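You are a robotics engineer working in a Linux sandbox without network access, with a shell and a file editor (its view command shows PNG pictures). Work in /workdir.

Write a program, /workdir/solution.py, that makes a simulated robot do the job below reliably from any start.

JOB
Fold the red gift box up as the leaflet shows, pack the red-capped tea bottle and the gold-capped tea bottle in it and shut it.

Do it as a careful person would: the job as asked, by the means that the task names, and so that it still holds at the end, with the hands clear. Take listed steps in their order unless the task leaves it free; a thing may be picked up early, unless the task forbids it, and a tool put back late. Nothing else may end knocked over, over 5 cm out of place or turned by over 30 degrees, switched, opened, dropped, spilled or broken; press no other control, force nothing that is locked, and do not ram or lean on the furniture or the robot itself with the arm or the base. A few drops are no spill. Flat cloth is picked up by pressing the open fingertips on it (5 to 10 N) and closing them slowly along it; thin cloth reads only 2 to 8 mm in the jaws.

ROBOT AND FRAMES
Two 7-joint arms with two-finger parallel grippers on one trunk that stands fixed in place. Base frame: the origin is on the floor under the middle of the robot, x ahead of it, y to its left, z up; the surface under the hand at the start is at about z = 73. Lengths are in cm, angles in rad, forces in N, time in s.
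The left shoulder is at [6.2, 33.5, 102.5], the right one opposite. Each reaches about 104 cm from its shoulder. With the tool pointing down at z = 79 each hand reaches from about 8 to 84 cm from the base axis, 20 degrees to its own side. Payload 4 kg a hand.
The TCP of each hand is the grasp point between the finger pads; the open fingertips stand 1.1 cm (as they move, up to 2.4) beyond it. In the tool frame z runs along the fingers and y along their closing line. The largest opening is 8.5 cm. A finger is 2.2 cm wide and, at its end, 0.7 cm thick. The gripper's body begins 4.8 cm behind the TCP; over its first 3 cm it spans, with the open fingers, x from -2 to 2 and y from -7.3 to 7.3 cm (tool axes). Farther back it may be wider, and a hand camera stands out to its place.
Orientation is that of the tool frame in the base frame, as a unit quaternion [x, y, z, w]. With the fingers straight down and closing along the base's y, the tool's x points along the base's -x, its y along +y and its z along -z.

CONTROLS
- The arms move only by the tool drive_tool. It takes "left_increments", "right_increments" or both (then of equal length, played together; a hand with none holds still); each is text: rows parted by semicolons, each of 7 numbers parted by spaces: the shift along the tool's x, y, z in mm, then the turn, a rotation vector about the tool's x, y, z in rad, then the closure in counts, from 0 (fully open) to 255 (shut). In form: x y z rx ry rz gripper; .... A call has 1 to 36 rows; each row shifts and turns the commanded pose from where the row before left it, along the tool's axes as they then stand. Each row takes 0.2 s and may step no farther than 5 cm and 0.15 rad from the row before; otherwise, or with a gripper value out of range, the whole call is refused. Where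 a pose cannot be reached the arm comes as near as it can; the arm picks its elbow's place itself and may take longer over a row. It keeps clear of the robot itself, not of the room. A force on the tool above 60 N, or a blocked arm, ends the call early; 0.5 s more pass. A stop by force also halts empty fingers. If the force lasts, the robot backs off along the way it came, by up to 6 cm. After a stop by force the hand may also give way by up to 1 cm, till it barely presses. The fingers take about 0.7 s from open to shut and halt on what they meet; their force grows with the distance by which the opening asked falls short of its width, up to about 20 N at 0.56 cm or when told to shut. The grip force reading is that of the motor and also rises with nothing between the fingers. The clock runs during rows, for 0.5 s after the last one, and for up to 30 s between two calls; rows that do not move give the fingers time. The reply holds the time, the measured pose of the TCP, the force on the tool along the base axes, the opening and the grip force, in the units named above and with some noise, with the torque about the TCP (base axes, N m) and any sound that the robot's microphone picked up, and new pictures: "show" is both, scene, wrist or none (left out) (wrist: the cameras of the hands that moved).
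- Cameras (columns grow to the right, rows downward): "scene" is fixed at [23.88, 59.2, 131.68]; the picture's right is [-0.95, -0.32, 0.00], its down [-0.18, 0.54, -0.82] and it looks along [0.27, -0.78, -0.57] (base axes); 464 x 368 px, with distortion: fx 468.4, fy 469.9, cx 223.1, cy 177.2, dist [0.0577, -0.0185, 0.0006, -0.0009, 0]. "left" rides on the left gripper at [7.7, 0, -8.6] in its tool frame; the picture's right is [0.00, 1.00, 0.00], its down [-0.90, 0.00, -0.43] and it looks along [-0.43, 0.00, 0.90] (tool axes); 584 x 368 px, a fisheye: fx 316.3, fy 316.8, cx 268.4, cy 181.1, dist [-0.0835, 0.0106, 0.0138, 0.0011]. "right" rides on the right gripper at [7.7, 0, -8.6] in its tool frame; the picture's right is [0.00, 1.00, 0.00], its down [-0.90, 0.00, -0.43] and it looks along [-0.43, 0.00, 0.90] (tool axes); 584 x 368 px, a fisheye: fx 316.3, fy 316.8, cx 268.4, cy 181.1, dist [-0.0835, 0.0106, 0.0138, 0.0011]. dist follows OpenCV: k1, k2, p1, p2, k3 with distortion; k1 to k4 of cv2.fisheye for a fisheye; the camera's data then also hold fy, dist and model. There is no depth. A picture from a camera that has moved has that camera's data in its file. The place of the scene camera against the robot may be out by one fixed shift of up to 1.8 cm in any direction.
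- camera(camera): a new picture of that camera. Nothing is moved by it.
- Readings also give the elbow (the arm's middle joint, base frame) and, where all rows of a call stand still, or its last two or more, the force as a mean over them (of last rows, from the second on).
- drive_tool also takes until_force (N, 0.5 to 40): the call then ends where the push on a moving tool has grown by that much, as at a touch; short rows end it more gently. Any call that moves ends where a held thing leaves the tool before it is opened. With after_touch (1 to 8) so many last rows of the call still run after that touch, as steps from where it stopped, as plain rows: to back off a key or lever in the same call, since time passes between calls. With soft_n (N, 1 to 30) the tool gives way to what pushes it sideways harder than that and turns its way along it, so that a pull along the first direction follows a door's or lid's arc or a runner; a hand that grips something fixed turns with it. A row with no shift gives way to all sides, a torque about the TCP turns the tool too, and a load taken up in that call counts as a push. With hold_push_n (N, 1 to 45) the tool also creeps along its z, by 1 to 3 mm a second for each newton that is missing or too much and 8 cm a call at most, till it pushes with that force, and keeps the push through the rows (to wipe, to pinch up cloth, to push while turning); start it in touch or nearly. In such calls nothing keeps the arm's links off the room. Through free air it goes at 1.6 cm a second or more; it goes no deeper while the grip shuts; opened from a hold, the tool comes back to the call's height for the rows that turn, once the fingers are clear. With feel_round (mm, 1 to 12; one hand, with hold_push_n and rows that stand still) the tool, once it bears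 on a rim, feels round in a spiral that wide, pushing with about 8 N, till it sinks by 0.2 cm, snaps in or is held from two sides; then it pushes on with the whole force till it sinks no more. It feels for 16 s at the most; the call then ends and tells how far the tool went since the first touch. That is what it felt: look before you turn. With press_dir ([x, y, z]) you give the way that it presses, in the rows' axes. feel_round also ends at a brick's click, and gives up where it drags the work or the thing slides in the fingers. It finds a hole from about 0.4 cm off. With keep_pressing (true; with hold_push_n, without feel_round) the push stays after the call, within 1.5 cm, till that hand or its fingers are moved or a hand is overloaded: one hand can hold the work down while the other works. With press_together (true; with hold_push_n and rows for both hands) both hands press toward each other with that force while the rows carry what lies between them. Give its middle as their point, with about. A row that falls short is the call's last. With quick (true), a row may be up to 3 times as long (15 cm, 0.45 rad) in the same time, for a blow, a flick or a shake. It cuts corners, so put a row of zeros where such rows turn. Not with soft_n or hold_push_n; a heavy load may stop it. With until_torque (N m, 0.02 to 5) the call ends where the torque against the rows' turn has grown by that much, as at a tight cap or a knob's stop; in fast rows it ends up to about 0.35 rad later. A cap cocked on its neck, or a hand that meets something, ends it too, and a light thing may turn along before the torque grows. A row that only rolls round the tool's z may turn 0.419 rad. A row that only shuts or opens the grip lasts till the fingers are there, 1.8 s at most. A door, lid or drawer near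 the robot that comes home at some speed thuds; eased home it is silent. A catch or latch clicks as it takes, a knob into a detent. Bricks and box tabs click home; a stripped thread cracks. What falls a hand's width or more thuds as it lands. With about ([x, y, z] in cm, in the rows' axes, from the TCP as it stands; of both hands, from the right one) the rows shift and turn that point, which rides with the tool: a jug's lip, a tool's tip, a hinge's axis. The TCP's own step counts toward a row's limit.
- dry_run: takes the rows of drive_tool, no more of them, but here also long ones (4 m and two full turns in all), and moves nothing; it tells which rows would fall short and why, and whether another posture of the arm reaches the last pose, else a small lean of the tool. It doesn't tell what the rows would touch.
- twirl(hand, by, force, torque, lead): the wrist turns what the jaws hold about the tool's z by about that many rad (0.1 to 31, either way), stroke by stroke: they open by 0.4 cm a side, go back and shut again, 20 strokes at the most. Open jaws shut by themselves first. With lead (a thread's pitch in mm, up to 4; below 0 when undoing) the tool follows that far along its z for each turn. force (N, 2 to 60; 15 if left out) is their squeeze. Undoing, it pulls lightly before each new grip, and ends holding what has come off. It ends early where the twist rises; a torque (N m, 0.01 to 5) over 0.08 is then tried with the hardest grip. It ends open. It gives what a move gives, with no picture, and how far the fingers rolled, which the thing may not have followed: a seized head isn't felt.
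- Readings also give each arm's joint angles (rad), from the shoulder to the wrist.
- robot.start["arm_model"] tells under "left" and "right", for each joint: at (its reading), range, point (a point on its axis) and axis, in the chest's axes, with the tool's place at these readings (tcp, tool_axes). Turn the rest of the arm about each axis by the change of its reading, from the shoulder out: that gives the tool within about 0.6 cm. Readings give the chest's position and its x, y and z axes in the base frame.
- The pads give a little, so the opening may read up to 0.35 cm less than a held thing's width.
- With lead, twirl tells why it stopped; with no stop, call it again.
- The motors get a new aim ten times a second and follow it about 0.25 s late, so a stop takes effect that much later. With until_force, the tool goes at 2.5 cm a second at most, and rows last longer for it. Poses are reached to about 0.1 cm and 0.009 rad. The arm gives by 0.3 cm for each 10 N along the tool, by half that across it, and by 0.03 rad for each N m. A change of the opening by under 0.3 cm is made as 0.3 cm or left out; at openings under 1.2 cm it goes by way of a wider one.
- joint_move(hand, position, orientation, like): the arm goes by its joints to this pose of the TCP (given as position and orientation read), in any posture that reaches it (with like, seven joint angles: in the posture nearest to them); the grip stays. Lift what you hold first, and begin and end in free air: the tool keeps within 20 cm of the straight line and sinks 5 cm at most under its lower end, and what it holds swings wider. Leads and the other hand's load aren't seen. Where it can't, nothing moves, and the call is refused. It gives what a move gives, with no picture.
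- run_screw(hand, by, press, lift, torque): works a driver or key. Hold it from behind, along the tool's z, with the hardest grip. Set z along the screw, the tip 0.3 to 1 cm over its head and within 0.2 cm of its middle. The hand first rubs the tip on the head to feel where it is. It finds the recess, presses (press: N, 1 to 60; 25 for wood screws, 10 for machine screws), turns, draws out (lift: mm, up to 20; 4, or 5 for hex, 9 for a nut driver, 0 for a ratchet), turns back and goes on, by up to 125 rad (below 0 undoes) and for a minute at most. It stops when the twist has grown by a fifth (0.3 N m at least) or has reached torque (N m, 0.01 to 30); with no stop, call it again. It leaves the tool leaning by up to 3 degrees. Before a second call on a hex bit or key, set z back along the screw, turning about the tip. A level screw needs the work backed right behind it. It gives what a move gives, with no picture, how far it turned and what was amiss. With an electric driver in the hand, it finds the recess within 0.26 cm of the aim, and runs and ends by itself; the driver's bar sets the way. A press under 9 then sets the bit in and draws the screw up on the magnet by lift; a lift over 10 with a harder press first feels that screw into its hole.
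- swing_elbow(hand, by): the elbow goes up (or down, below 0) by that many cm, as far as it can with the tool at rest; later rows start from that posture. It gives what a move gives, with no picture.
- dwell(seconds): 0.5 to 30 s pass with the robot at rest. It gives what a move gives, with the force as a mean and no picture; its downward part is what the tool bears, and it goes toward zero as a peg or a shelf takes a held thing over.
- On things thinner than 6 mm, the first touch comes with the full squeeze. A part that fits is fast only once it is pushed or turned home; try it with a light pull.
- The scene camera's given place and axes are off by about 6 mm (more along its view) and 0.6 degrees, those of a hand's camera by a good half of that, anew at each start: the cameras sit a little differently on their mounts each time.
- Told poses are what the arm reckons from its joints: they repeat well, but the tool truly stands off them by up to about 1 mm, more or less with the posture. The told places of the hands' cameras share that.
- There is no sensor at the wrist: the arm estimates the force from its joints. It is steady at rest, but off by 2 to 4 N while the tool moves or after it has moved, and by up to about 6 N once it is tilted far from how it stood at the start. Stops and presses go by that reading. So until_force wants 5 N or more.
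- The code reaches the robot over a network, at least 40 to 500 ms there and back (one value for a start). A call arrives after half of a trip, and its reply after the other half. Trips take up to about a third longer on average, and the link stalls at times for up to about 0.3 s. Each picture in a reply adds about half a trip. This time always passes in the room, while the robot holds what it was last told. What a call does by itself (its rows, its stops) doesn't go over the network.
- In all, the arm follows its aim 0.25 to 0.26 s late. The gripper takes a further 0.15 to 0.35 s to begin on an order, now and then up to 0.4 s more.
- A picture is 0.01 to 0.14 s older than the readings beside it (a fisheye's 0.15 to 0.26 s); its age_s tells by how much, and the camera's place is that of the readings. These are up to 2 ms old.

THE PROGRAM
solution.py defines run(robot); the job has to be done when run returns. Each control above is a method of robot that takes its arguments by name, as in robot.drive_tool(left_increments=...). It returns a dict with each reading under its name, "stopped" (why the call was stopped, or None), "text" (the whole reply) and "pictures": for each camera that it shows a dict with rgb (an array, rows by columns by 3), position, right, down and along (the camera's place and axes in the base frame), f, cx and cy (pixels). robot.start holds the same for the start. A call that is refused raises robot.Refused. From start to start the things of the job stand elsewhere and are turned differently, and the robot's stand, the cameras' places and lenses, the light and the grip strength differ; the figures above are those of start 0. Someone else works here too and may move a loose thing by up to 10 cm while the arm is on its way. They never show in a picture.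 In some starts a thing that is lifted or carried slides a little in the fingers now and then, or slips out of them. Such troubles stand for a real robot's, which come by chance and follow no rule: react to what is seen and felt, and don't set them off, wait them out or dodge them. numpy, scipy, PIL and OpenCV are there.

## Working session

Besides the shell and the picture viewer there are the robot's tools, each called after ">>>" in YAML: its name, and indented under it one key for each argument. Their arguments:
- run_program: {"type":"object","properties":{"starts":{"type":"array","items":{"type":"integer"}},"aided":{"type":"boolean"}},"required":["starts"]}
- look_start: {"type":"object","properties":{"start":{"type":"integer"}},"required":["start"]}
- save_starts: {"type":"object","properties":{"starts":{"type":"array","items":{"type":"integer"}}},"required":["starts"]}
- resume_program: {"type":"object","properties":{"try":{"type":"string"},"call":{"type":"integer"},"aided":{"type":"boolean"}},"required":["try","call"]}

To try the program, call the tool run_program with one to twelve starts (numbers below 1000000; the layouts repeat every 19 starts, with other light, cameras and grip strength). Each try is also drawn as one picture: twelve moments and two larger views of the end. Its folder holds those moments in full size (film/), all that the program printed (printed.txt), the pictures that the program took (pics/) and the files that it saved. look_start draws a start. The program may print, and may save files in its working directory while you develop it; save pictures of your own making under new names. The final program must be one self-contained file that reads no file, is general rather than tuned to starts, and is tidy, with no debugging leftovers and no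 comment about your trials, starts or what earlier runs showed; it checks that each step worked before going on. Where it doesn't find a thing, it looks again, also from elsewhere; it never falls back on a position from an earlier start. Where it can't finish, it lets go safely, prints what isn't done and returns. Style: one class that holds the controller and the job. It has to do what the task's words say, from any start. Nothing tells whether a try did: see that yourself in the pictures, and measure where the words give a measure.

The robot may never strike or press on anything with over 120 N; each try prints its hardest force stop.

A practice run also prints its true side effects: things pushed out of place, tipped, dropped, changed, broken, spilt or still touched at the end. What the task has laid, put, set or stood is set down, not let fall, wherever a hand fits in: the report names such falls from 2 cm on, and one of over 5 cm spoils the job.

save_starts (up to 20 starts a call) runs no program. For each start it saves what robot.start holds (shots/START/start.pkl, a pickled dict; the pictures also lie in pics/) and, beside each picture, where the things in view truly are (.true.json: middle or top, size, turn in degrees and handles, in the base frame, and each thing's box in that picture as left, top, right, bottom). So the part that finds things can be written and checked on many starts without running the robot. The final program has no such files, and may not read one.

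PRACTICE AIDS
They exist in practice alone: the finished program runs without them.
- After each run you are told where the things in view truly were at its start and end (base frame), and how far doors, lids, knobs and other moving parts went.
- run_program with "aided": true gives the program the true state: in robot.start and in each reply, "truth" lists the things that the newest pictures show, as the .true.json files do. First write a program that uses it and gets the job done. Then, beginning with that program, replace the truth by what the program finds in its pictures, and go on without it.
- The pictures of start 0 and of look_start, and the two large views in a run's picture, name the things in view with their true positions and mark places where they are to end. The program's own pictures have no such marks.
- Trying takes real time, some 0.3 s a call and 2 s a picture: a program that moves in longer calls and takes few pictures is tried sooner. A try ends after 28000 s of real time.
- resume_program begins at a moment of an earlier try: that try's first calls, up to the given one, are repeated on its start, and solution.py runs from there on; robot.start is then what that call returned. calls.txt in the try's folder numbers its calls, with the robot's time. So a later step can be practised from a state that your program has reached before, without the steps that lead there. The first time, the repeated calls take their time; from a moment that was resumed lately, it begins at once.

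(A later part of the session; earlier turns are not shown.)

```bash
cd /workdir && cat src/d_fold.py
```

```text
    # ------------------------------------------------------------------ creasing the blank

    def hold(self, hand, spot, turn, opening, pull=0):
        """Press the card onto the table, pulling along v against a push; returns the keys that lift the hand off."""
        tip = np.array([*spot, BOARD + depth(turn, -Z, opening)])
        down, pulling = self.key(tip, turn, opening), self.key(tip + pull * Y, turn, opening)
        self.move(hand, raised(down, 12), raised(down, 1.5), still=1)
        self.move(hand, raised(down, -1), raised(pulling, -1.8), step=.6, still=1)
        return raised(down, 2), raised(down, 14)

    def prise(self, hand, pivot, axis, edge, turn, top, preload=1.3):
        """Raise a flat flap by pushing on its free edge with the shut fingers and carrying it along its arc."""
        inward = np.cross(axis, Z)

        def at(angle, push, height=0.):
            return self.key(swing(pivot, axis, angle, [*edge, 0])[0] + inward * (push - 1.1) + Z * height, turn)

        first = np.degrees(.4 / ((pivot - [*edge, 0]) @ inward))
        self.move(hand, at(0, -1.3, 8), at(0, -1.3, 1), still=1)
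        self.move(hand, at(0, -1.2, .3), at(0, -1, -.15), at(0, preload - .3, -.12), step=.5, still=2)
        self.move(hand, at(first, preload - .3), step=.3, still=2)      # a small lift first takes the edge off the table
        self.move(hand, at(first, -1), step=1, still=1)
        self.move(hand, at(0, -1, -.15), at(0, preload, -.12), step=.5, still=2)
        for angle in np.linspace(first, top, 7):
            self.move(hand, at(angle, preload), step=.3)

    def pinch(self, hand, panel):
        self.move(hand, gripping(self.goal[hand]))
        if not .05 < self.opening(hand) < 1:
            raise RuntimeError(f'the {panel} is not between the fingers')

    def front_hand(self):
        """The hand on the side where the front wall lies, unless that is too near to its shoulder."""
        hand = 'right' if np.cos(np.radians(self.place[2])) > 0 else 'left'
        edge = self.to_base([5 * SIDE[hand], -15, 0])[:2]
        return hand if np.linalg.norm(edge - SHOULDER[hand]) > 28 else OTHER[hand]

    def clearance(self):
        """Room to spare for a finger to stand on the table before the edge of the front wall."""
        return self.to_base([3.5 * SIDE[self.front_hand()], -15.8, 0])[0] - max(self.near - .6, PLATFORM + .5)

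    def drag_blank(self):
        """Press lightly on the blank and drag it ahead, away from the edge of the table."""
        hand, down = self.front_hand(), self.key([0, -3, BOARD], aim(0), 7)
        ahead = (down[0] + (1 - self.clearance()) * X, *down[1:])
        self.approach({hand: [raised(down, 16)]})
        self.move(hand, raised(down, 1.5), still=1)
        self.move(hand, raised(down, -.5), raised(down, -.5), raised(ahead, -.5), step=.5, still=2)
        self.move(hand, raised(ahead, 2), raised(ahead, 16))

    def fold_front_wall(self):
        """Prise the wall up and, aside of the other hand, hold it folded over so far that it springs back upright."""
        hand = self.front_hand()
        side = SIDE[hand]
        holding, clear = rot(Z, 20 * side) @ aim(0, lean(30, 0, -1)), self.key([7.5 * side, -12.35, 6], aim(0))

        def at(angle):
            return self.against(*folded('front wall', [angle], (7.5 * side, -11.95, 0)), aim(0), .2)

        self.approach({OTHER[hand]: [self.key([2.5 * side, 2, 20], holding, OPEN)],
                       hand: [self.key([13 * side, -16, 22], aim(0))]})
        off = self.hold(OTHER[hand], (2.5 * side, 2), holding, OPEN, pull=-.7)
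        self.prise(hand, *PANELS['front wall'][1:3], (3.5 * side, -13.35), aim(0), 55)
        self.move(hand, *map(at, np.linspace(85, 136, 7)), step=.7)
        self.wait(6)
        self.move(hand, *map(at, (122, 108, 94, 80)), clear, raised(clear, 8), step=2)
        self.move(hand, self.key([13 * side, -13, 20], aim(0)))
        self.move(OTHER[hand], *off)

    def slide_box(self, hand, target):
        """Pinch the raised front wall and slide the box to a place, clear of the platform and the leaflet's stand."""
        side, start = SIDE[hand], self.place.copy()
        way = np.array([*(target - start)[:2], wrap(target[2] - start[2])])
        heading = min((90, -90), key=lambda heading: max(abs(wrap(yaw + 90 + heading - 35 * side))
                                                         for yaw in (start[2], target[2])))

        def at(height, opening, place):
            point = folded('front wall', [82], (5 * side, -6.7 - height, MID))[0]
            return self.key(point, aim(heading, lean(8, 0, 1)), opening, place=place)

        places = [start + share * way for share in np.linspace(0, 1, 13)[1:]]
        corners = outlines(self.folds.values())
        for place in places[:-1]:
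            ahead = corners @ rot(Z, place[2])[0]
            place[0] = max(min(place[0], self.far - 3 - ahead.max()), PLATFORM - ahead.min())
        self.approach({hand: [at(16, 4, start)]})
        self.move(hand, at(8, 4, start), at(3, 4, start), still=1)
        self.pinch(hand, 'front wall')
        self.move(hand, *[at(3, 0, place) for place in places], step=1.5, turn=.06, still=1)
        self.place = places[-1]
        self.move(hand, at(3, 4, self.place))
        self.move(hand, at(16, 4, self.place))

    def crease_back_wall(self):
        """Hold the back wall down and swing the bottom up by the front wall, which leaves the lid unbent."""
        holding = aim(0, lean(38, .6, -1))

        def at(angle, opening=0, height=2.5):
            wall = 82 - .42 * angle
            tip = folded('front wall', [wall], (5, -6.7 - height, MID))[0]
            return self.key(folded('back wall', [-angle], tip)[0], rot(X, 90 - wall - angle) @ aim(-90), opening)

        self.approach({'right': [at(0, 4, 16)], 'left': [self.key([-12, 12, 22], holding)]})
        self.move('right', at(0, 4, 8), at(0, 4), still=1)
        self.pinch('right', 'front wall')
        off = self.hold('left', (-4, 10.2), holding, 0)
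        self.move('right', *map(at, np.linspace(0, 96, 9)[1:]), step=1.2)
        self.wait(5)
        self.move('right', *map(at, (80, 65, 50)), step=2, still=1)
        self.move('left', off[0], self.key([-24, 10, 18], holding))
        self.move('right', *map(at, (40, 30, 20, 10, 0)), step=2, still=1)
        slipped = self.opening('right') < .15
        self.move('right', at(0, 4))
        self.move('right', at(0, 4, 16))
        if slipped:                                             # the bottom may still be up: press it down
            self.move('right', *self.hold('right', (14, 0), BESIDE, 0))

    def fold_back_wall(self):
        """Push the back wall over from behind, first by the edge of the tuck and then by the lid."""
        def edge(angle):
            return self.key(folded('back wall', [angle], (-2, 32.5, 0))[0] + [0, .9, -3], aim(0))

        def face(angle, radius):
            return self.against(*folded('back wall', [angle], (-2, 6.7 + radius, 0)), aim(0))

        start = self.folds['back wall'] - 10
        self.approach({'left': [self.key([-16, 26, 28], aim(0)), raised(edge(start), 8)],
                       'right': [self.key([18, -1, 18], BESIDE)]})
        off = self.hold('right', (14, 0), BESIDE, 0)
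        over = [face(96, 20), face(108, 16), face(120, 14), face(130, 11), face(136, 9)]
        self.move('left', *map(edge, np.linspace(start, 88, 6)), *over, step=1.5)
        self.wait(6)
        self.move('left', *over[3::-1], *map(edge, (88, 75, 62)), raised(edge(60), 7), step=2.5)
        self.drive({'left': [self.key([-22, 18, 28], aim(0))], 'right': [off[0], self.key([22, -1, 18], BESIDE)]})

    def fold_ears(self, hand):
        side = SIDE[hand]
        holding = aim(-90 * side, lean(18, side, 0))
        self.approach({hand: [self.key([20 * side, 0, 22], aim(-60 * side, tilt(.3 * side, 0)))],
                       OTHER[hand]: [self.key([-9 * side, -1, 24], holding, 6)]})
        off = self.hold(OTHER[hand], (-3 * side, -.5), holding, 6)
        for wall, end, wide in (('back', 1, .75), ('front', -1, 0)):    # at the back, the hand keeps wide of the wing
            def at(angle, gap=0., height=0.):
                point, normal = folded(f'{hand} {wall} ear', [angle, self.folds[wall + ' wall'] + 2],
                                       (14.1 * side, 9 * end, 0))
                heading, u, v = (np.interp(angle, [0, 90, 155], values)
                                 for values in ((0, 80, 90 + 10 * end), (.35, .65, .85), (.22, .05, -.22)))
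                turn = aim(-side * heading, tilt(side * (u + wide * (1 - angle / 155)), end * v))
                return self.against(point + height * (Z + wide * side * X), normal, turn, .1 - gap)

            if self.folds[f'{hand} {wall} ear'] < 72:
                self.move(hand, at(0, 5 - 2 * wide, 10), at(0, 4 - 2 * wide), at(0, 2), still=1)
                self.move(hand, *map(at, [*np.linspace(0, 90, 7), *np.linspace(90, 153, 6)[1:]]), step=.8)
                self.wait(6)
                self.move(hand, *map(at, (136, 119, 102, 85)), at(80, 2), at(80, 4, 9), step=2)
        self.move(OTHER[hand], *off)

    def raise_inner_wall(self, hand):
        side = SIDE[hand]
        turn, holding = aim(-90 * side), aim(90 * side, lean(3, side, 0))
        pivot, axis = np.array([16.6 * side, 0, MID]), -side * Y

        def at(angle):
            leaning = aim(-90 * side, lean(np.interp(angle, [40, 60, 90, 110], [0, 15, 35, 42]), -side, 0))
            return self.against(*swing(pivot, axis, angle, (22.1 * side, 0, 0)), leaning, .2)

        self.approach({hand: [self.key([27 * side, 0, 16], turn)],
                       OTHER[hand]: [self.key([-2 * side, -6, 24], aim(0), 7),
                                     self.key([10 * side, -2, 16], holding, 7)]})
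        off = self.hold(OTHER[hand], (11.9 * side, -.7), holding, 7)
        self.prise(hand, pivot, axis, (23.55 * side, 0), turn, 40)
        self.move(hand, *map(at, (60, 75, 90, 100, 112)), step=.7)
        self.wait(5)
        self.move(hand, at(90), at(60), self.key([26 * side, 0, 5], turn), self.key([28 * side, 0, 16], turn), step=2)
        self.move(OTHER[hand], *off, self.key([0, -6, 24], aim(0), 6))

    def raise_outer_wall(self, hand):
        """Crease the inner wall right over, so that it stays square, and prise the outer wall up by its far edge."""
        side, panel = SIDE[hand], hand + ' outer wall'
        turn, holding = aim(-90 * side), aim(-90 * side, lean(18, side, 0))

        def over(angle):
            pivot = np.array([16.6 * side, 0, MID + .35 * angle / 180])
            return self.against(*swing(pivot, -side * Y, angle, (21.8 * side, -.7, 0)),
                                aim(-90 * side, lean(15, -side, 0)), .2)

        def edge(angle, push):
            return self.key(folded(panel, [angle], (16.85 * side, -.7, 0))[0] + side * (1.1 - push) * X, turn)

        def face(angle):
            return self.key(folded(panel, [angle], (16.2 * side, -.7, 0))[0] + side * .6 * X, turn)

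        self.approach({hand: [self.key([28 * side, 0, 16], turn)],
                       OTHER[hand]: [self.key([-9 * side, -2, 24], holding, 6)]})
        off = self.hold(OTHER[hand], (-3.5 * side, 0), holding, 5)
        self.move(hand, self.key([25 * side, 0, 4], turn), over(50), still=1)
        self.move(hand, *map(over, np.linspace(70, 170, 7)), step=.8)
        self.wait(6)
        self.move(hand, *map(over, (150, 125, 100, 85)), self.key([19.5 * side, 0, 3], turn), step=2)
        self.move(hand, edge(0, -1), edge(0, .9), step=.5, still=2)
        self.move(hand, *[edge(angle, 1) for angle in (8, 16, 24, 32, 42)], step=.4, still=1)
        self.move(hand, *map(face, (52, 60, 68, 74)), step=.5)
        self.wait(5)
        self.move(hand, face(60), edge(45, 0), self.key([21 * side, 0, 5], turn), self.key([25 * side, 0, 9], turn),
                  step=1.5)
        self.drive({OTHER[hand]: off, hand: [self.key([20 * side, -6, 20], aim(0))]})

    # ------------------------------------------------------------------ locking the ends

    def brace_walls(self):
        """Hold the back and front wall upright with the left hand on their ears; returns the keys that take it off."""
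        opening, pushing = 6.3, aim(0, tilt(.5, -.25))
        clear = self.key([-18, -2, 20], aim(-90, lean(40, 1, 0)), opening)
        waiting = self.key([6, -14, 16], pushing)

        def at(v, z, roll=10, u=-9.5):
            turn = rot(X, -roll) @ rot(Z, 5) @ aim(-90, lean(78, 1, 0))
            return self.key([u, v, z], turn, opening, (-1.1, -opening / 2, -2))

        def push(angle):
            return self.against(*folded('front wall', [angle], (-6, -12, 0)), pushing, .2)

        self.approach({'left': [clear], 'right': [waiting]})
        self.move('left', at(5, 11, u=-16), at(6, 8, u=-13), at(6, 7.9), still=1)
        self.move('left', at(6, 6.9), at(4.6, 6.6), at(3.25, 6.1), at(3.25, 5.6), step=.3, still=1)
        self.move('right', self.key([0, -14, 14], pushing), push(50), still=1)
        self.move('right', push(70), push(91), step=.5, still=1)
        self.move('left', at(3.25, 5.1, 0), turn=.04, still=2)
        self.move('right', push(60), waiting)
        self.folds.update({'front wall': 90, 'back wall': 90})
        return raised(self.goal['left'], 4.5), clear

    def roll_wall(self, hand):
        """Take the outer and inner wall between the fingers and shut them round the ears."""
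        side = SIDE[hand]

        def outer_finger(u, z, angle, opening, back):
            turn = rot(X, 38 * back) @ aim(0, lean(angle, -side, 0))
            return self.key([side * u, .5, z], turn, opening, (0, side * opening / 2, 0))

        def raising(wall, radius, angle, back):
            u, _, z = folded('right outer wall', [wall], (9.62 + radius, 0, 0))[0]
            return outer_finger(u, z, angle, OPEN, back)

        def rolling(bend, radius, z, back):
            top = np.interp(bend, [135, 180], [0, 75])
            point, normal = folded('right inner wall', [bend - top, top, 90], (17.02 + radius, 0, 0))
            span = np.array([9.72 - point[0], (point[2] - z) / np.cos(np.radians(38 * back))])
            return outer_finger(9.72, z, np.degrees(np.arctan2(span[1], span[0])), np.linalg.norm(span), back)

        self.move(hand, outer_finger(26, 16, 30, OPEN, 0), outer_finger(26, 7, 45, OPEN, 0),
                  outer_finger(19, 3.6, 50, OPEN, 0), raising(45, 5.4, 50, 0), still=1)
        self.move(hand, raising(60, 5.2, 50, .3), raising(75, 5, 48, .6), raising(89, 4.6, 45, .7), step=.7, still=1)
        for stage in ((90, 4.8, 4.6, .8), (105, 4.8, 4.3, .8), (120, 4.6, 4, .9), (135, 4.4, 3.8, 1),
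                      (150, 4.2, 3.6, 1), (170, 4, 3.2, 1)):
            self.move(hand, rolling(*stage), step=.5, turn=.08, still=2, until_force=30)
            if closure(self.opening(hand) - 1.2) < self.goal[hand][2] and self.opening(hand) > 4:
                raise RuntimeError('the inner wall is stuck between the fingers')
        self.astride(hand, 3, 0, step=.5)
        self.astride(hand, 2.2, 0)

    def astride(self, hand, z, opening, v=.5, step=.3, still=3):
        """Move with one finger on either side of the doubled end wall."""
        self.move(hand, self.key([9.28 * SIDE[hand], v, z], rot(X, 38) @ aim(0), opening), step=step, still=still)

    def latch_wall(self, hand):
        """Pinch the doubled wall, press on its top with the palm till both tabs click in, and press them home."""
        self.clicks = 0
        for opening in (.8, .9, .72, .8):
            self.astride(hand, 2, 1.8)
            self.astride(hand, 1.9, opening)
            for z in (1, .4, .1, -.15, -.35, -.55):
                self.astride(hand, z, opening)
                if self.clicks >= 2 or np.linalg.norm(self.force(hand)) > 50:
                    break
            self.wait(3)
            self.astride(hand, 2, opening, step=1, still=1)
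            if self.clicks >= 2:
                self.astride(hand, 2, 1.8)
                self.astride(hand, .3, 1.8)
                self.wait(3)
                break
        opening = 4 if self.clicks else OPEN
        self.astride(hand, 2.8, opening)
        self.astride(hand, 9, opening, v=-4, step=4, still=0)
        self.move(hand, self.key([20 * SIDE[hand], -4, 18], aim(0), opening))

    def lock_right_end(self):
        off = self.brace_walls()
        self.look(hands=['right'])
        self.roll_wall('right')
        self.move('left', off[0], step=1.5)
        self.latch_wall('right')
        self.move('left', off[1])

    def lock_left_end(self):
        down = self.key([9.3, 0, 7], aim(-90, lean(20, -1, 0)))
        self.approach({'right': [raised(down, 10)]})
        self.move('right', raised(down, 1.5), still=1)
        self.move('right', raised(down, -1), step=.6, still=1)
        self.roll_wall('left')
        self.latch_wall('left')
        self.move('right', raised(down, 2), raised(down, 12))

    # ------------------------------------------------------------------ the lid

    def fold_wing(self, hand):
        """Push a wing of the upright lid round from behind, while the other hand holds the bottom down."""
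        side, holding = SIDE[hand], aim(0, lean(20, 0, 1))

        def at(angle, gap=0.):
            lid = self.folds['lid'] + 9 * np.cos(np.radians(angle)) * min(angle / 15, 1)    # the lid gives a little
            u, v = (np.interp(angle, [0, 90, 150], values) for values in ((1.2, 1.2, .8), (.4, -.3, -.9)))
            return self.against(*folded(hand + ' wing', [angle, lid, 90], (12.4 * side, 17.9, 0)),
                                aim(0, tilt(side * u, v)), -gap)

        beside = self.key([19 * side, 10, 14], aim(0, tilt(1.2 * side, 0)))
        self.approach({hand: [raised(beside, 6)], OTHER[hand]: [self.key([-6 * side, -7, 22], holding, 6)]})
        off = self.hold(OTHER[hand], (-1.5 * side, -.4), holding, 6)
        self.move(hand, beside, at(0, 3), still=1)
        self.move(hand, *map(at, np.linspace(0, 148, 11)), step=.8)
        self.wait(6)
        self.move(hand, *map(at, (130, 110, 90)), at(80, 2), beside, step=2)
        self.move(OTHER[hand], *off)

    def hold_corner(self):
        """The left hand's key on top of the left end wall, clear of the lid."""
        return self.key([-9.6, -4.5, 7], aim(90, lean(27, 1, 0)))

    def fold_tuck(self):
        """Pinch the tuck and take it back and down, which folds it in and also opens the lid wide."""
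        def at(lid, tuck, opening=0, radius=2.6):
            tip = folded('tuck', [tuck, lid, 90], (0, 26.45 + radius, MID))[0]
            return self.key(tip, rot(X, lid + tuck) @ aim(-90), opening)

        start, end, rest = np.array([[self.folds['lid'], self.folds['tuck']], [-110, 144], [-62, 85]])
        down = self.hold_corner()
        self.approach({'right': [at(*start, 5, 11)], 'left': [raised(down, 10)]})
        self.move('left', raised(down, 1.5), still=1)
        self.move('left', raised(down, -1), step=.6, still=1)
        self.move('right', at(*start, 5), still=1)
        self.pinch('right', 'tuck')
        self.move('right', *[at(*angles) for angles in np.linspace(start, end, 10)], step=1.2)
        self.wait(6)
        self.move('right', *[at(*angles) for angles in np.linspace(end, rest, 5)], step=2, still=1)
        self.move('right', at(*rest, 4))
        self.drive({'right': [at(*rest, 4, 12)], 'left': [raised(down, 10)]})

    def on_lid(self, angle, gap=0.):
        """The right hand's key on the outside of the lid."""
        return self.against(*folded('lid', [angle, 90], (3.5, 24.7, 0)), aim(0, tilt(.25, 0)), -gap)

    def bring_lid_over(self):
        """Hook the lid's edge with the right hand and swing it over the box, which the left hand holds down."""
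        def edge(angle, gap=0., back=0.):
            turn = aim(0, tilt(np.interp(angle, [-58, 30], [.5, .25]), np.interp(angle, [-58, -10], [-.2, 0])))
            tip = folded('lid', [angle, 90], (3.5, 26.45, 0))[0] + (.9 + gap) * Y + turn[:, 2] * (2.2 - back)
            return self.key(tip, turn)

        start, down = min(self.folds['lid'], 0), self.hold_corner()
        self.approach({'right': [edge(start, 2.5, 10)], 'left': [raised(down, 10)]})
        self.drive({'right': [edge(start, 2)], 'left': [raised(down, 1.5)]}, still=1)
        self.move('left', raised(down, -1), step=.6, still=1)
        self.move('right', *map(edge, np.linspace(start, 0, 7)), *map(self.on_lid, (15, 30, 45)), step=1.5, still=1)
        self.move('left', raised(down, 1.5), self.key([-20, -9, 15], aim(90, lean(20, 1, .5))))
        self.move('right', self.on_lid(52), step=.8)
        self.wait(4)
        self.move('right', *map(self.on_lid, (35, 20, 5)), self.on_lid(5, 2), raised(self.on_lid(5, 2), 8), step=2)

    def shut_lid(self):
        """The right hand brings the lid down while the left steers the tuck inside the front wall."""
        def tuck(angle, gap=0.):
            return self.against(*folded('tuck', [angle, 54, 90], (-4.5, 31.4, 0)), guiding, -gap)

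        def guide(v, z):
            return self.against(np.array([-4.5, v, z]), unit([0, -1, .2]), guiding)

        start, first, guiding = min(self.folds['lid'], 50), min(self.folds['tuck'], 95) - 5, aim(90, tilt(-.35, -.55))
        self.approach({'right': [raised(self.on_lid(start, 2), 7)],
                       'left': [self.key([-18, -9, 15], aim(90, lean(20, 1, .5)))]})
        self.move('right', self.on_lid(start, 2), *map(self.on_lid, np.linspace(start, 56, 5)), step=1.5)
        self.move('left', tuck(first, 3.5), step=2, still=1)
        self.move('left', *map(tuck, np.linspace(first, 105, 6)), guide(-4.9, 9.6), step=.6, still=1)
        unloaded = self.force('right')[2]
        for angle, v, z in ((59, -4.7, 9.4), (62, -4.7, 9.1), (65, -4.8, 8.9), (68, -5.2, 8.8), (71, -5.6, 8.8)):
            self.drive({'right': [self.on_lid(angle)], 'left': [guide(v, z)]}, step=.4, still=1)
            if self.force('right')[2] > unloaded + 10:
                self.move('right', self.on_lid(45), step=1)
                self.move('left', guide(-12, 11), step=1.5)
                raise RuntimeError('the tuck stands on the front wall')
        self.move('left', guide(-9, 9.5), guide(-12, 16), self.key([-22, -10, 26], aim(45)))
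        self.move('right', *map(self.on_lid, (76, 81, 85)), step=.4, still=2, until_force=18)
        if self.readings['stopped']:
            raise RuntimeError('something keeps the lid from going down')
        self.move('right', *map(self.on_lid, (88, 90, 92, 94)), step=.4, still=2, until_force=25)
        self.wait(5)
        self.move('right', self.on_lid(90, 2), self.on_lid(90, 14), step=1)
```

```bash
cd /workdir && cat src/b_arm.py src/c_see.py
```

```text
class GiftBoxPacker:
    """Moves the arms, finds the things and does the job. A step that goes wrong raises RuntimeError."""

    def __init__(self, robot):
        self.robot = robot
        self.readings = robot.start
        self.goal = {hand: (*self.pose(hand), closure(robot.start[hand + '_opening'])) for hand in SIDE}
        self.clicks = 0
        self.place = np.array([48., 0., -90.])              # x, y and yaw of the box frame
        self.folds = dict.fromkeys(PANELS, 0.)
        self.mounts = {hand: np.zeros(6) for hand in SIDE}  # shift and turn of each camera on its mount
        self.bottles = {}                                   # x, y, tilt and heading of each
        self.room = None                                    # free room round each cell of the table
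        self.near = self.far = None                         # x of the table's edge and of the leaflet's stand

    # ------------------------------------------------------------------ the arms

    def pose(self, hand):
        turn = Rotation.from_quat(self.readings[hand + '_orientation']).as_matrix()
        return np.array(self.readings[hand + '_position'], float), turn

    def opening(self, hand):
        return self.readings[hand + '_opening']

    def force(self, hand):
        return np.array(self.readings[hand + '_contact_force'], float)

    def to_base(self, points, place=None):
        x, y, yaw = self.place if place is None else place
        return np.asarray(points, float) @ rot(Z, yaw).T + [x, y, TABLE]

    def key(self, tip, turn, opening=0, offset=(0, 0, 0), place=None):
        """The key that puts the middle of the fingertips, or a point that far off it, at a spot in the box frame."""
        turn = rot(Z, (self.place if place is None else place)[2]) @ turn
        return self.to_base(tip, place) - turn @ (offset + overhang(opening) * Z), turn, closure(opening)

    def against(self, point, normal, turn, press=0.):
        """The key that sets the shut fingertips against a face."""
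        return self.key(point + normal * (depth(turn, -normal) - press), turn)

    def move(self, hand, *keys, **options):
        self.drive({hand: keys}, **options)

    def drive(self, paths, step=4., turn=.14, still=0, **options):
        """Lead hands through their keys together, in rows of at most `step` cm and `turn` rad, then `still` rows."""
        rows = {hand: [self.goal[hand]] for hand in paths}
        for i in range(max(map(len, paths.values()))):
            legs = {hand: (rows[hand][-1], keys[min(i, len(keys) - 1)]) for hand, keys in paths.items()}
            count = 1
            for hand, (start, end) in legs.items():
                turns = Rotation.from_matrix([between(hand, start, end, share)[1] for share in np.linspace(0, 1, 9)])
                sweep = 8 * (turns[:-1].inv() * turns[1:]).magnitude().max()
                count = max(count, int(np.ceil(max(np.linalg.norm(end[0] - start[0]) / step, sweep / turn) - 1e-6)))
            for hand, (start, end) in legs.items():
                rows[hand] += [between(hand, start, end, j / count) for j in range(1, count + 1)]
        self.play({hand: keys[1:] + keys[-1:] * still for hand, keys in rows.items()}, **options)

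    def play(self, rows, show='none', exact=True, loaded=False, patience=12, **options):
        """Send rows of keys as increments, and go on where a call ends early for a harmless reason."""
        count = max(map(len, rows.values()))
        increments = {}
        for hand, keys in rows.items():
            lines = []
            for (position, turn, _), key in zip([self.goal[hand], *keys], keys[:MOST_ROWS]):
                row = [*turn.T @ (key[0] - position) * 10, *Rotation.from_matrix(turn.T @ key[1]).as_rotvec()]
                lines.append(' '.join(f'{value:.5f}' for value in row) + f' {key[2]}')
            increments[hand + '_increments'] = '; '.join(lines)
        try:
            self.note(self.robot.drive_tool(show=show if count <= MOST_ROWS else 'none', **increments, **options))
        except self.robot.Refused as refusal:
            raise RuntimeError(f'a move was refused ({refusal})') from refusal
        stop = self.readings['stopped'] or ''
        stopped = re.search(r'row (\d+)', stop)
        short = re.search(r'out of reach.*?row (\d+).*?short by ([\d.]+) cm and ([\d.]+) rad', self.readings['text'])
        done = int((stopped or short)[1]) if stopped or short else min(count, MOST_ROWS)
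        self.goal.update({hand: keys[min(done, count) - 1] for hand, keys in rows.items()})
        self.resync(SIDE if stop else rows if short else ())
        if 'as was asked' in stop:
            return
        if 'left the tool' in stop and not loaded:              # card that springs off a finger counts as that, too
            done -= 1
        elif stop:
            raise RuntimeError(stop)
        elif short and exact and (float(short[2]) > 1 or float(short[3]) > .15):
            raise RuntimeError('a pose was out of reach')
        if done < count and patience:
            rest = {hand: keys[done:] for hand, keys in rows.items()}
            self.drive(rest, show=show, exact=exact, loaded=loaded, patience=patience - 1, **options)

    def note(self, readings):
        self.readings = readings
        self.clicks += ' '.join(re.findall(r'heard:.*', readings['text'])).count('click')

    def resync(self, hands):
        """After a stop, the robot counts increments from where the hands are."""
        self.goal.update({hand: (*self.pose(hand), self.goal[hand][2]) for hand in hands})

    def wait(self, seconds):
        self.note(self.robot.dwell(seconds=seconds))

    def rise(self, keys):
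        """Bring hands to keys high over the table, straight up at first."""
        self.drive({hand: [lifted(self.goal[hand], 24), key] for hand, key in keys.items()}, exact=False)

    def straighten(self, keys):
        """Take up keys in free air with the arms in their usual posture."""
        for hand, (position, turn, grip) in keys.items():
            for shift in (0 * X, 5 * X, 6 * Z, 8 * (X + Z)):
                try:
                    self.note(self.robot.joint_move(hand=hand, position=list(position + shift), like=POSTURE,
                                                    orientation=list(Rotation.from_matrix(turn).as_quat())))
                except self.robot.Refused:
                    continue
                self.goal[hand] = (position + shift, turn, grip)
                self.resync(SIDE if self.readings['stopped'] else ())
                break

    def withdraw(self):
        """Let go of what the fingers hold and take both hands back and up from the work."""
        paths = {}
        for hand, key in self.goal.items():
            if self.opening(hand) > .15:
                key = gripping(key, OPEN if self.opening(hand) < 3 else self.opening(hand) + 2)
            back = (key[0] + 3 * (Z - key[1][:, 2]), *key[1:])
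            paths[hand] = [key] * 7 + ([back, raised(back, 14)] if key[0][2] < TABLE + 20 else [])
        try:
            self.drive(paths, step=1.5, exact=False)
        except RuntimeError as trouble:
            print(f'The hands could not withdraw fully: {trouble}.')

    # ------------------------------------------------------------------ pictures

    def views(self):
        """The newest pictures, with maps of what their pixels show; `card` is -1 off the card and 0 where unsure."""
        views = []
        for hand, picture in self.readings['pictures'].items():
            view = SimpleNamespace(hand=hand, lens=picture, position=np.array(picture['position'], float),
                                   axes=np.array([picture[axis] for axis in ('right', 'down', 'along')], float))
            red, green, blue = cv2.split(cv2.GaussianBlur(np.asarray(picture['rgb'], np.float32), (0, 0), .7) + 1)
            card = (np.maximum(green, blue) < .56 * red) & (red > 35)
            hidden = cv2.dilate((~card & (red < 66)).astype(np.uint8), np.ones((5, 5))) & ~card | self.fingertips(view)
            view.known = 1. - hidden
            view.card, view.redness = view.known * (2. * card - 1), red - 1.35 * green
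            view.small = cv2.resize(view.card, None, fx=.5, fy=.5, interpolation=cv2.INTER_AREA)
            middle = self.project(view, CELLS[60:110:2, 50:230:2])
            greener, bluer = (hue - np.median(sample(hue, middle)[sample(view.card, middle) < -.9])
                              for hue in (np.log(green / red), np.log(blue / green)))
            view.colours = {'red': 1. * card, 'tea': ramp(greener, .03, .12) * ramp(bluer, -.03, -.14),
                            'gold': ramp(bluer, -.25, -.4) * ramp(np.abs(greener + .08), .24, .16),
                            'table': 1. * (np.abs(greener) < .1) * (np.abs(bluer) < .12)}
            view.colours['other'] = (1 - view.colours['table']) * ~card
            views.append(view)
        return views

    def fingertips(self, view):
        """The mask of a camera's own fingertips, which are not black like the rest of the gripper."""
        (position, turn), opening = self.pose(view.hand), self.opening(view.hand)
        corners = grid([-1.3, 1.3], opening / 2 + np.array([-.2, 1.5]), overhang(opening) + np.array([-5, .2]))
        return np.any([self.hull(view, position + corners * [1, side, 1] @ turn.T) for side in (-1, 1)], axis=0)

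    def hull(self, view, points):
        """The mask that a convex thing with these corners covers."""
        corners = cv2.convexHull(self.project(view, points.reshape(-1, 3)).astype(np.int32))
        return cv2.fillConvexPoly(np.zeros(np.shape(view.lens['rgb'])[:2], np.uint8), corners, 1)

    def project(self, view, points, mounts=None):
        """The pixels at which a fisheye view shows points of the base frame."""
        mount, lens = (mounts or self.mounts)[view.hand], view.lens
        axes = cv2.Rodrigues(mount[3:])[0] @ view.axes
        x, y, z = np.moveaxis((points - view.position) @ axes.T + mount[:3], -1, 0)
        radius = np.hypot(x, y) + 1e-9
        angle = np.minimum(np.arctan2(radius, z), 1.4)
        scale = angle * np.polyval([*lens['dist'][::-1], 1], angle ** 2) / radius
        return np.stack([lens['cx'] + lens['f'] * scale * x, lens['cy'] + lens['fy'] * scale * y], axis=-1)

    # ------------------------------------------------------------------ finding the box

    def state(self, angles=()):
        """The box's place and hinge angles in one array, with some of the angles replaced."""
        return np.array([*self.place, *{**self.folds, **dict(angles)}.values()], float)

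    def model(self, state):
        return self.to_base(outlines(state[3:]), state[:3])

    def match(self, views, state):
        """How many more pixels of card than of other things the box's silhouette covers."""
        points = self.model(state)
        return sum(4 * view.small[silhouette(self.project(view, points) / 2 - .25, view.small.shape)].sum()
                   for view in views)

    def fit_place(self, views, state):
        return climb(lambda state: self.match(views, state), state, [3, 3, 8] + [0] * len(PANELS), 4)

    def fit_hinges(self, views, start, names):
        """Scan the named hinges, then adjust them together with the box's place; hidden ones keep their angles."""
        def score(state):
            return self.match(views, state) - 4 * np.abs(state - start)[3:].sum()

        steps = np.array([1, 1, 3] + [8 * (name in names) for name in PANELS])
        state = self.fit_place(views, start)[1]
        for move in np.diag(steps)[3:][steps[3:] > 0]:
            state = max((state + count * move for count in range(-11, 12)), key=score)
        return climb(score, state, steps, 3)

    def find_edges(self, view, state, reach):
        """Which model points lie on the silhouette, their outward normals, and the card's edge along these."""
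        pixels = self.project(view, self.model(state))
        along = np.vstack([np.roll(loop, -1, axis=0) - np.roll(loop, 1, axis=0) for loop in np.split(pixels, BREAKS)])
        normals = along[:, ::-1] * [1, -1] / (np.linalg.norm(along, axis=1, keepdims=True) + 1e-9)
        mask = silhouette(pixels, view.card.shape).astype(np.uint8)
        outward = sample(mask, pixels - 2 * normals) - sample(mask, pixels + 2 * normals)
        normals *= np.sign(outward)[:, None]
        lines = pixels[:, None] + np.linspace(-reach, reach, 21)[:, None] * normals[:, None]
        card, redness = sample(view.card, lines), sample(view.redness, lines)
        inner, outer = redness[:, :1], redness[:, -1:]
        shifts = 2.1 * reach * (ramp(redness, outer, np.maximum(inner, outer + 1)).mean(axis=1) - .5)
        found = (np.abs(outward) > .9) & (card[:, 0] > .9) & (card[:, -1] < -.9)
        return found, normals[found], (pixels + shifts[:, None] * normals)[found]

    def refine(self, views, state, calibrate=False):
        """Fit the silhouette to the card's edges and take that state over; can also correct the cameras' mounts."""
        guess = np.concatenate([state, *self.mounts.values()])
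        spread = np.concatenate([[2, 2, 5, 0], np.where(np.abs(state[4:]) > 10, 3., 0),
                                 np.tile(np.repeat([.35, .006], 3), 2) * calibrate])
        scales = np.diag(spread)[spread > 0]

        def unpack(change):
            state, *mounts = np.split(guess + change @ scales, [-12, -6])
            return state, dict(zip(SIDE, mounts))

        def errors(change, edges):
            state, mounts = unpack(change)
            points = self.model(state)
            return np.concatenate([change] + [
                ((self.project(view, points[found], mounts) - pixels) * normals).sum(axis=1) / .8
                for view, (found, normals, pixels) in zip(views, edges)])

        change = np.zeros(len(scales))
        for reach in (9, 6, 3.5, 3.5):
            edges = [self.find_edges(view, state, reach) for view in views]
            change = least_squares(errors, change, args=(edges,), loss='soft_l1', max_nfev=6).x
            state, self.mounts = unpack(change)
        self.place, self.folds = state[:3], dict(zip(PANELS, state[3:]))

    def agreement(self, views):
        """The share of the box's visible silhouette that lies along an edge of the card."""
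        points, on_edge, visible = self.model(self.state()), 0, 1
        for view in views:
            pixels = self.project(view, points)
            rim = distance_transform_edt(silhouette(pixels, view.card.shape))
            on_edge += self.find_edges(view, self.state(), 3.5)[0].sum()
            visible += ((sample(rim, pixels) < 1.5) & (sample(view.known, pixels) > .9)).sum()
        return on_edge / visible

    def locate(self, views, expected):
        """Find the box's place and angles, starting both from the angles expected and from those that it had."""
        starts = [self.state(expected), self.state()] if expected else [self.state()]
        self.refine(views, max((self.fit_hinges(views, start, expected) for start in starts), key=SCORE)[1])

    def search(self, views):
        """Find the box anywhere before the robot."""
        starts = grid([36, 52], [-12, 12], range(0, 360, 45)).reshape(-1, 3)
        self.refine(views, max((self.fit_place(views, np.array([*place, *self.folds.values()])) for place in starts),
                               key=SCORE)[1])

    def check_unmoved(self, views):
        score, state = self.fit_place(views, self.state())
        shift = np.linalg.norm(self.model(state) - self.model(self.state()), axis=1).mean()
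        if shift > .9 and score > 1.012 * self.match(views, self.state()):
            raise RuntimeError('the box has moved')

    # ------------------------------------------------------------------ finding the table and the bottles

    def map_table(self, views):
        """Find the table's near edge, the leaflet's stand, and how much room there is round each cell of the table."""
        pixels = [self.project(view, CELLS) for view in views]
        card = np.array([sample(view.card, seen) for view, seen in zip(views, pixels)])
        bare = np.array([sample(view.colours['table'] * view.known, seen) for view, seen in zip(views, pixels)])
        x, y = CELLS[:, 0, 0], CELLS[0, :, 1]
        share = bare.sum(axis=0) @ (np.abs(y) < 45) / ((card < -.5).sum(axis=0) @ (np.abs(y) < 45) + 50)
        self.near = x[np.argmax(share > .45)]
        free = cv2.medianBlur((np.maximum(bare, card).max(axis=0) > .5).astype(np.uint8), 5)
        self.far = x[np.argmax((x > self.near + 30) & (free[:, np.abs(y) < 25].mean(axis=1) < .7) | (x == x[-1]))]
        for bottle in self.bottles.values():
            free[np.linalg.norm(CELLS[..., :2] - bottle[:2], axis=-1) < 8] = 1
        self.room = .5 * distance_transform_edt(free)

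    def parking_spot(self, name):
        """A free spot for a bottle, to the side of where the box is worked on."""
        wanted = [63, 45 * np.sign(self.bottles[name][1])]
        cost = np.linalg.norm(CELLS[..., :2] - wanted, axis=-1) + 5 * np.maximum(6 - self.room, 0)
        return CELLS.reshape(-1, 3)[cost.argmin(), :2]

    def bottle_scores(self, name, views, poses):
        """How well the colours of cap, tea and body fit a bottle at each of the poses, from 0 to 1."""
        scores = 1.
        for colour, part, unseen in ((name, CAP, 0), ('tea', TEA, 0), ('other', BODY, .8)):
            points, normals = bottle_points(poses, part)
            hits, weights = 2 * unseen, 2
            for view in views:
                pixels, sight = self.project(view, points), view.position - points
                weight = ramp((sight * normals).sum(axis=-1) / np.linalg.norm(sight, axis=-1), .1, .7)
                weight *= sample(view.known, pixels)
                hits += (weight * sample(view.colours[colour], pixels)).sum(axis=1)
                weights += weight.sum(axis=1)
            scores *= hits / weights
        return scores

    def fit_bottle(self, name, views, centre, reach, lying):
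        """The best score and pose of a standing or lying bottle within reach of a centre."""
        for view in views:
            for other in self.bottles.keys() - {name}:
                view.colours['tea'] *= 1 - self.hull(view, bottle_points(self.bottles[other][None], TEA)[0])
        steps, headings = np.arange(-reach, reach + .1, 1.5 if lying else 1), range(0, 360 if lying else 1, 15)
        poses = grid(centre[0] + steps, centre[1] + steps, [90 * lying], headings).reshape(-1, 4)
        poses = poses[(poses[:, 0] > PLATFORM) & (poses[:, 0] < 90)]
        scores = np.concatenate([self.bottle_scores(name, views, part) for part in np.array_split(poses, 8)])
        fine = np.linspace(-1.2, 1.2, 17)
        poses = poses[scores.argmax()] + grid(fine, fine, [0], 8 * fine[::2] if lying else [0]).reshape(-1, 4)
        scores = self.bottle_scores(name, views, poses)
        return scores.max(), poses[scores >= .97 * scores.max()].mean(axis=0)

    def find_bottle(self, name, views, centre=(55, 0), reach=55):
        """Note the pose of a bottle, if it is seen within reach of a centre; tells whether it was."""
        score, pose = self.fit_bottle(name, views, centre, reach, lying=False)
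        if score < .35:
            score, pose = max((score, pose), self.fit_bottle(name, views, centre, reach, lying=True), key=SCORE)
        if score > .2:
            self.bottles[name] = pose
        return score > .2

    # ------------------------------------------------------------------ looking

    def take(self, keys):
        """Pictures from keys high over the table."""
        self.rise(keys)
        self.straighten(keys)
        self.drive({hand: [key] for hand, key in keys.items()}, still=1, show='wrist', exact=False)
        return self.views()

    def lookouts(self, ahead=6., turn=0, hands=SIDE):
        target = self.to_base([0, ahead, 3])
        eyes = {'left': target + [-8, 24, 40], 'right': target + [2, -24, 40]}
        return {hand: viewpoint(eyes[hand], target, turn * SIDE[hand] - 90) for hand in hands}

    def look(self, expected=(), hands=SIDE):
        """Locate the box; where its outline doesn't fit, search for it and look again, also from another side."""
        loops = np.split(outlines(self.state(expected)[3:]), BREAKS)
        ahead = max([6] + [loop[:, 1].mean() / 2 + 1 for name, loop in zip(PANELS, loops) if name in expected])
        folds = self.folds
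        for turn in (0, 0, 120):
            views = self.take(self.lookouts(ahead, turn, hands))
            self.locate(views, expected)
            if self.agreement(views) > .45:
                return views
            self.folds = folds
            self.search(views)
            self.folds = folds
        raise RuntimeError('the box is not found in the shape that it should have')

    def approach(self, paths):
        """Bring hands over the box, and make sure that it is still where it was seen."""
        self.drive(paths, still=1, show='wrist')
        self.check_unmoved(self.views())

    def watch(self, hand):
        """The same check, by the camera of a hand that waits."""
        self.readings = {**self.readings, 'pictures': self.robot.camera(camera=hand)['pictures']}
        self.check_unmoved(self.views())

    def seek_bottle(self, name):
        for keys in (side_viewpoints(52), self.lookouts(), side_viewpoints(62), side_viewpoints(38),
                     self.lookouts(turn=120)):
            if self.find_bottle(name, self.take(keys)):
                return
        raise RuntimeError(f'the {name}-capped bottle is not found')

    def survey(self):
        """Find the flat blank, correct the cameras by it, and find the bottles and the free room on the table."""
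        self.rise({hand: gripping(lifted(key, 33)) for hand, key in self.goal.items()})
        self.straighten(self.lookouts())
        for _ in range(3):
            pairs = [self.take(self.lookouts())]
            self.search(pairs[0])
            pairs += [self.look(), self.take(self.lookouts(turn=120)), self.take(side_viewpoints(52))]
            views = sum(pairs, [])
            self.refine(views, self.state(), calibrate=True)
            if min(map(self.agreement, pairs)) > .45:
                break
            self.mounts = {hand: np.zeros(6) for hand in SIDE}
        for name in ('gold', 'red'):
            if not self.find_bottle(name, views):
                self.seek_bottle(name)
        self.map_table(views)
```

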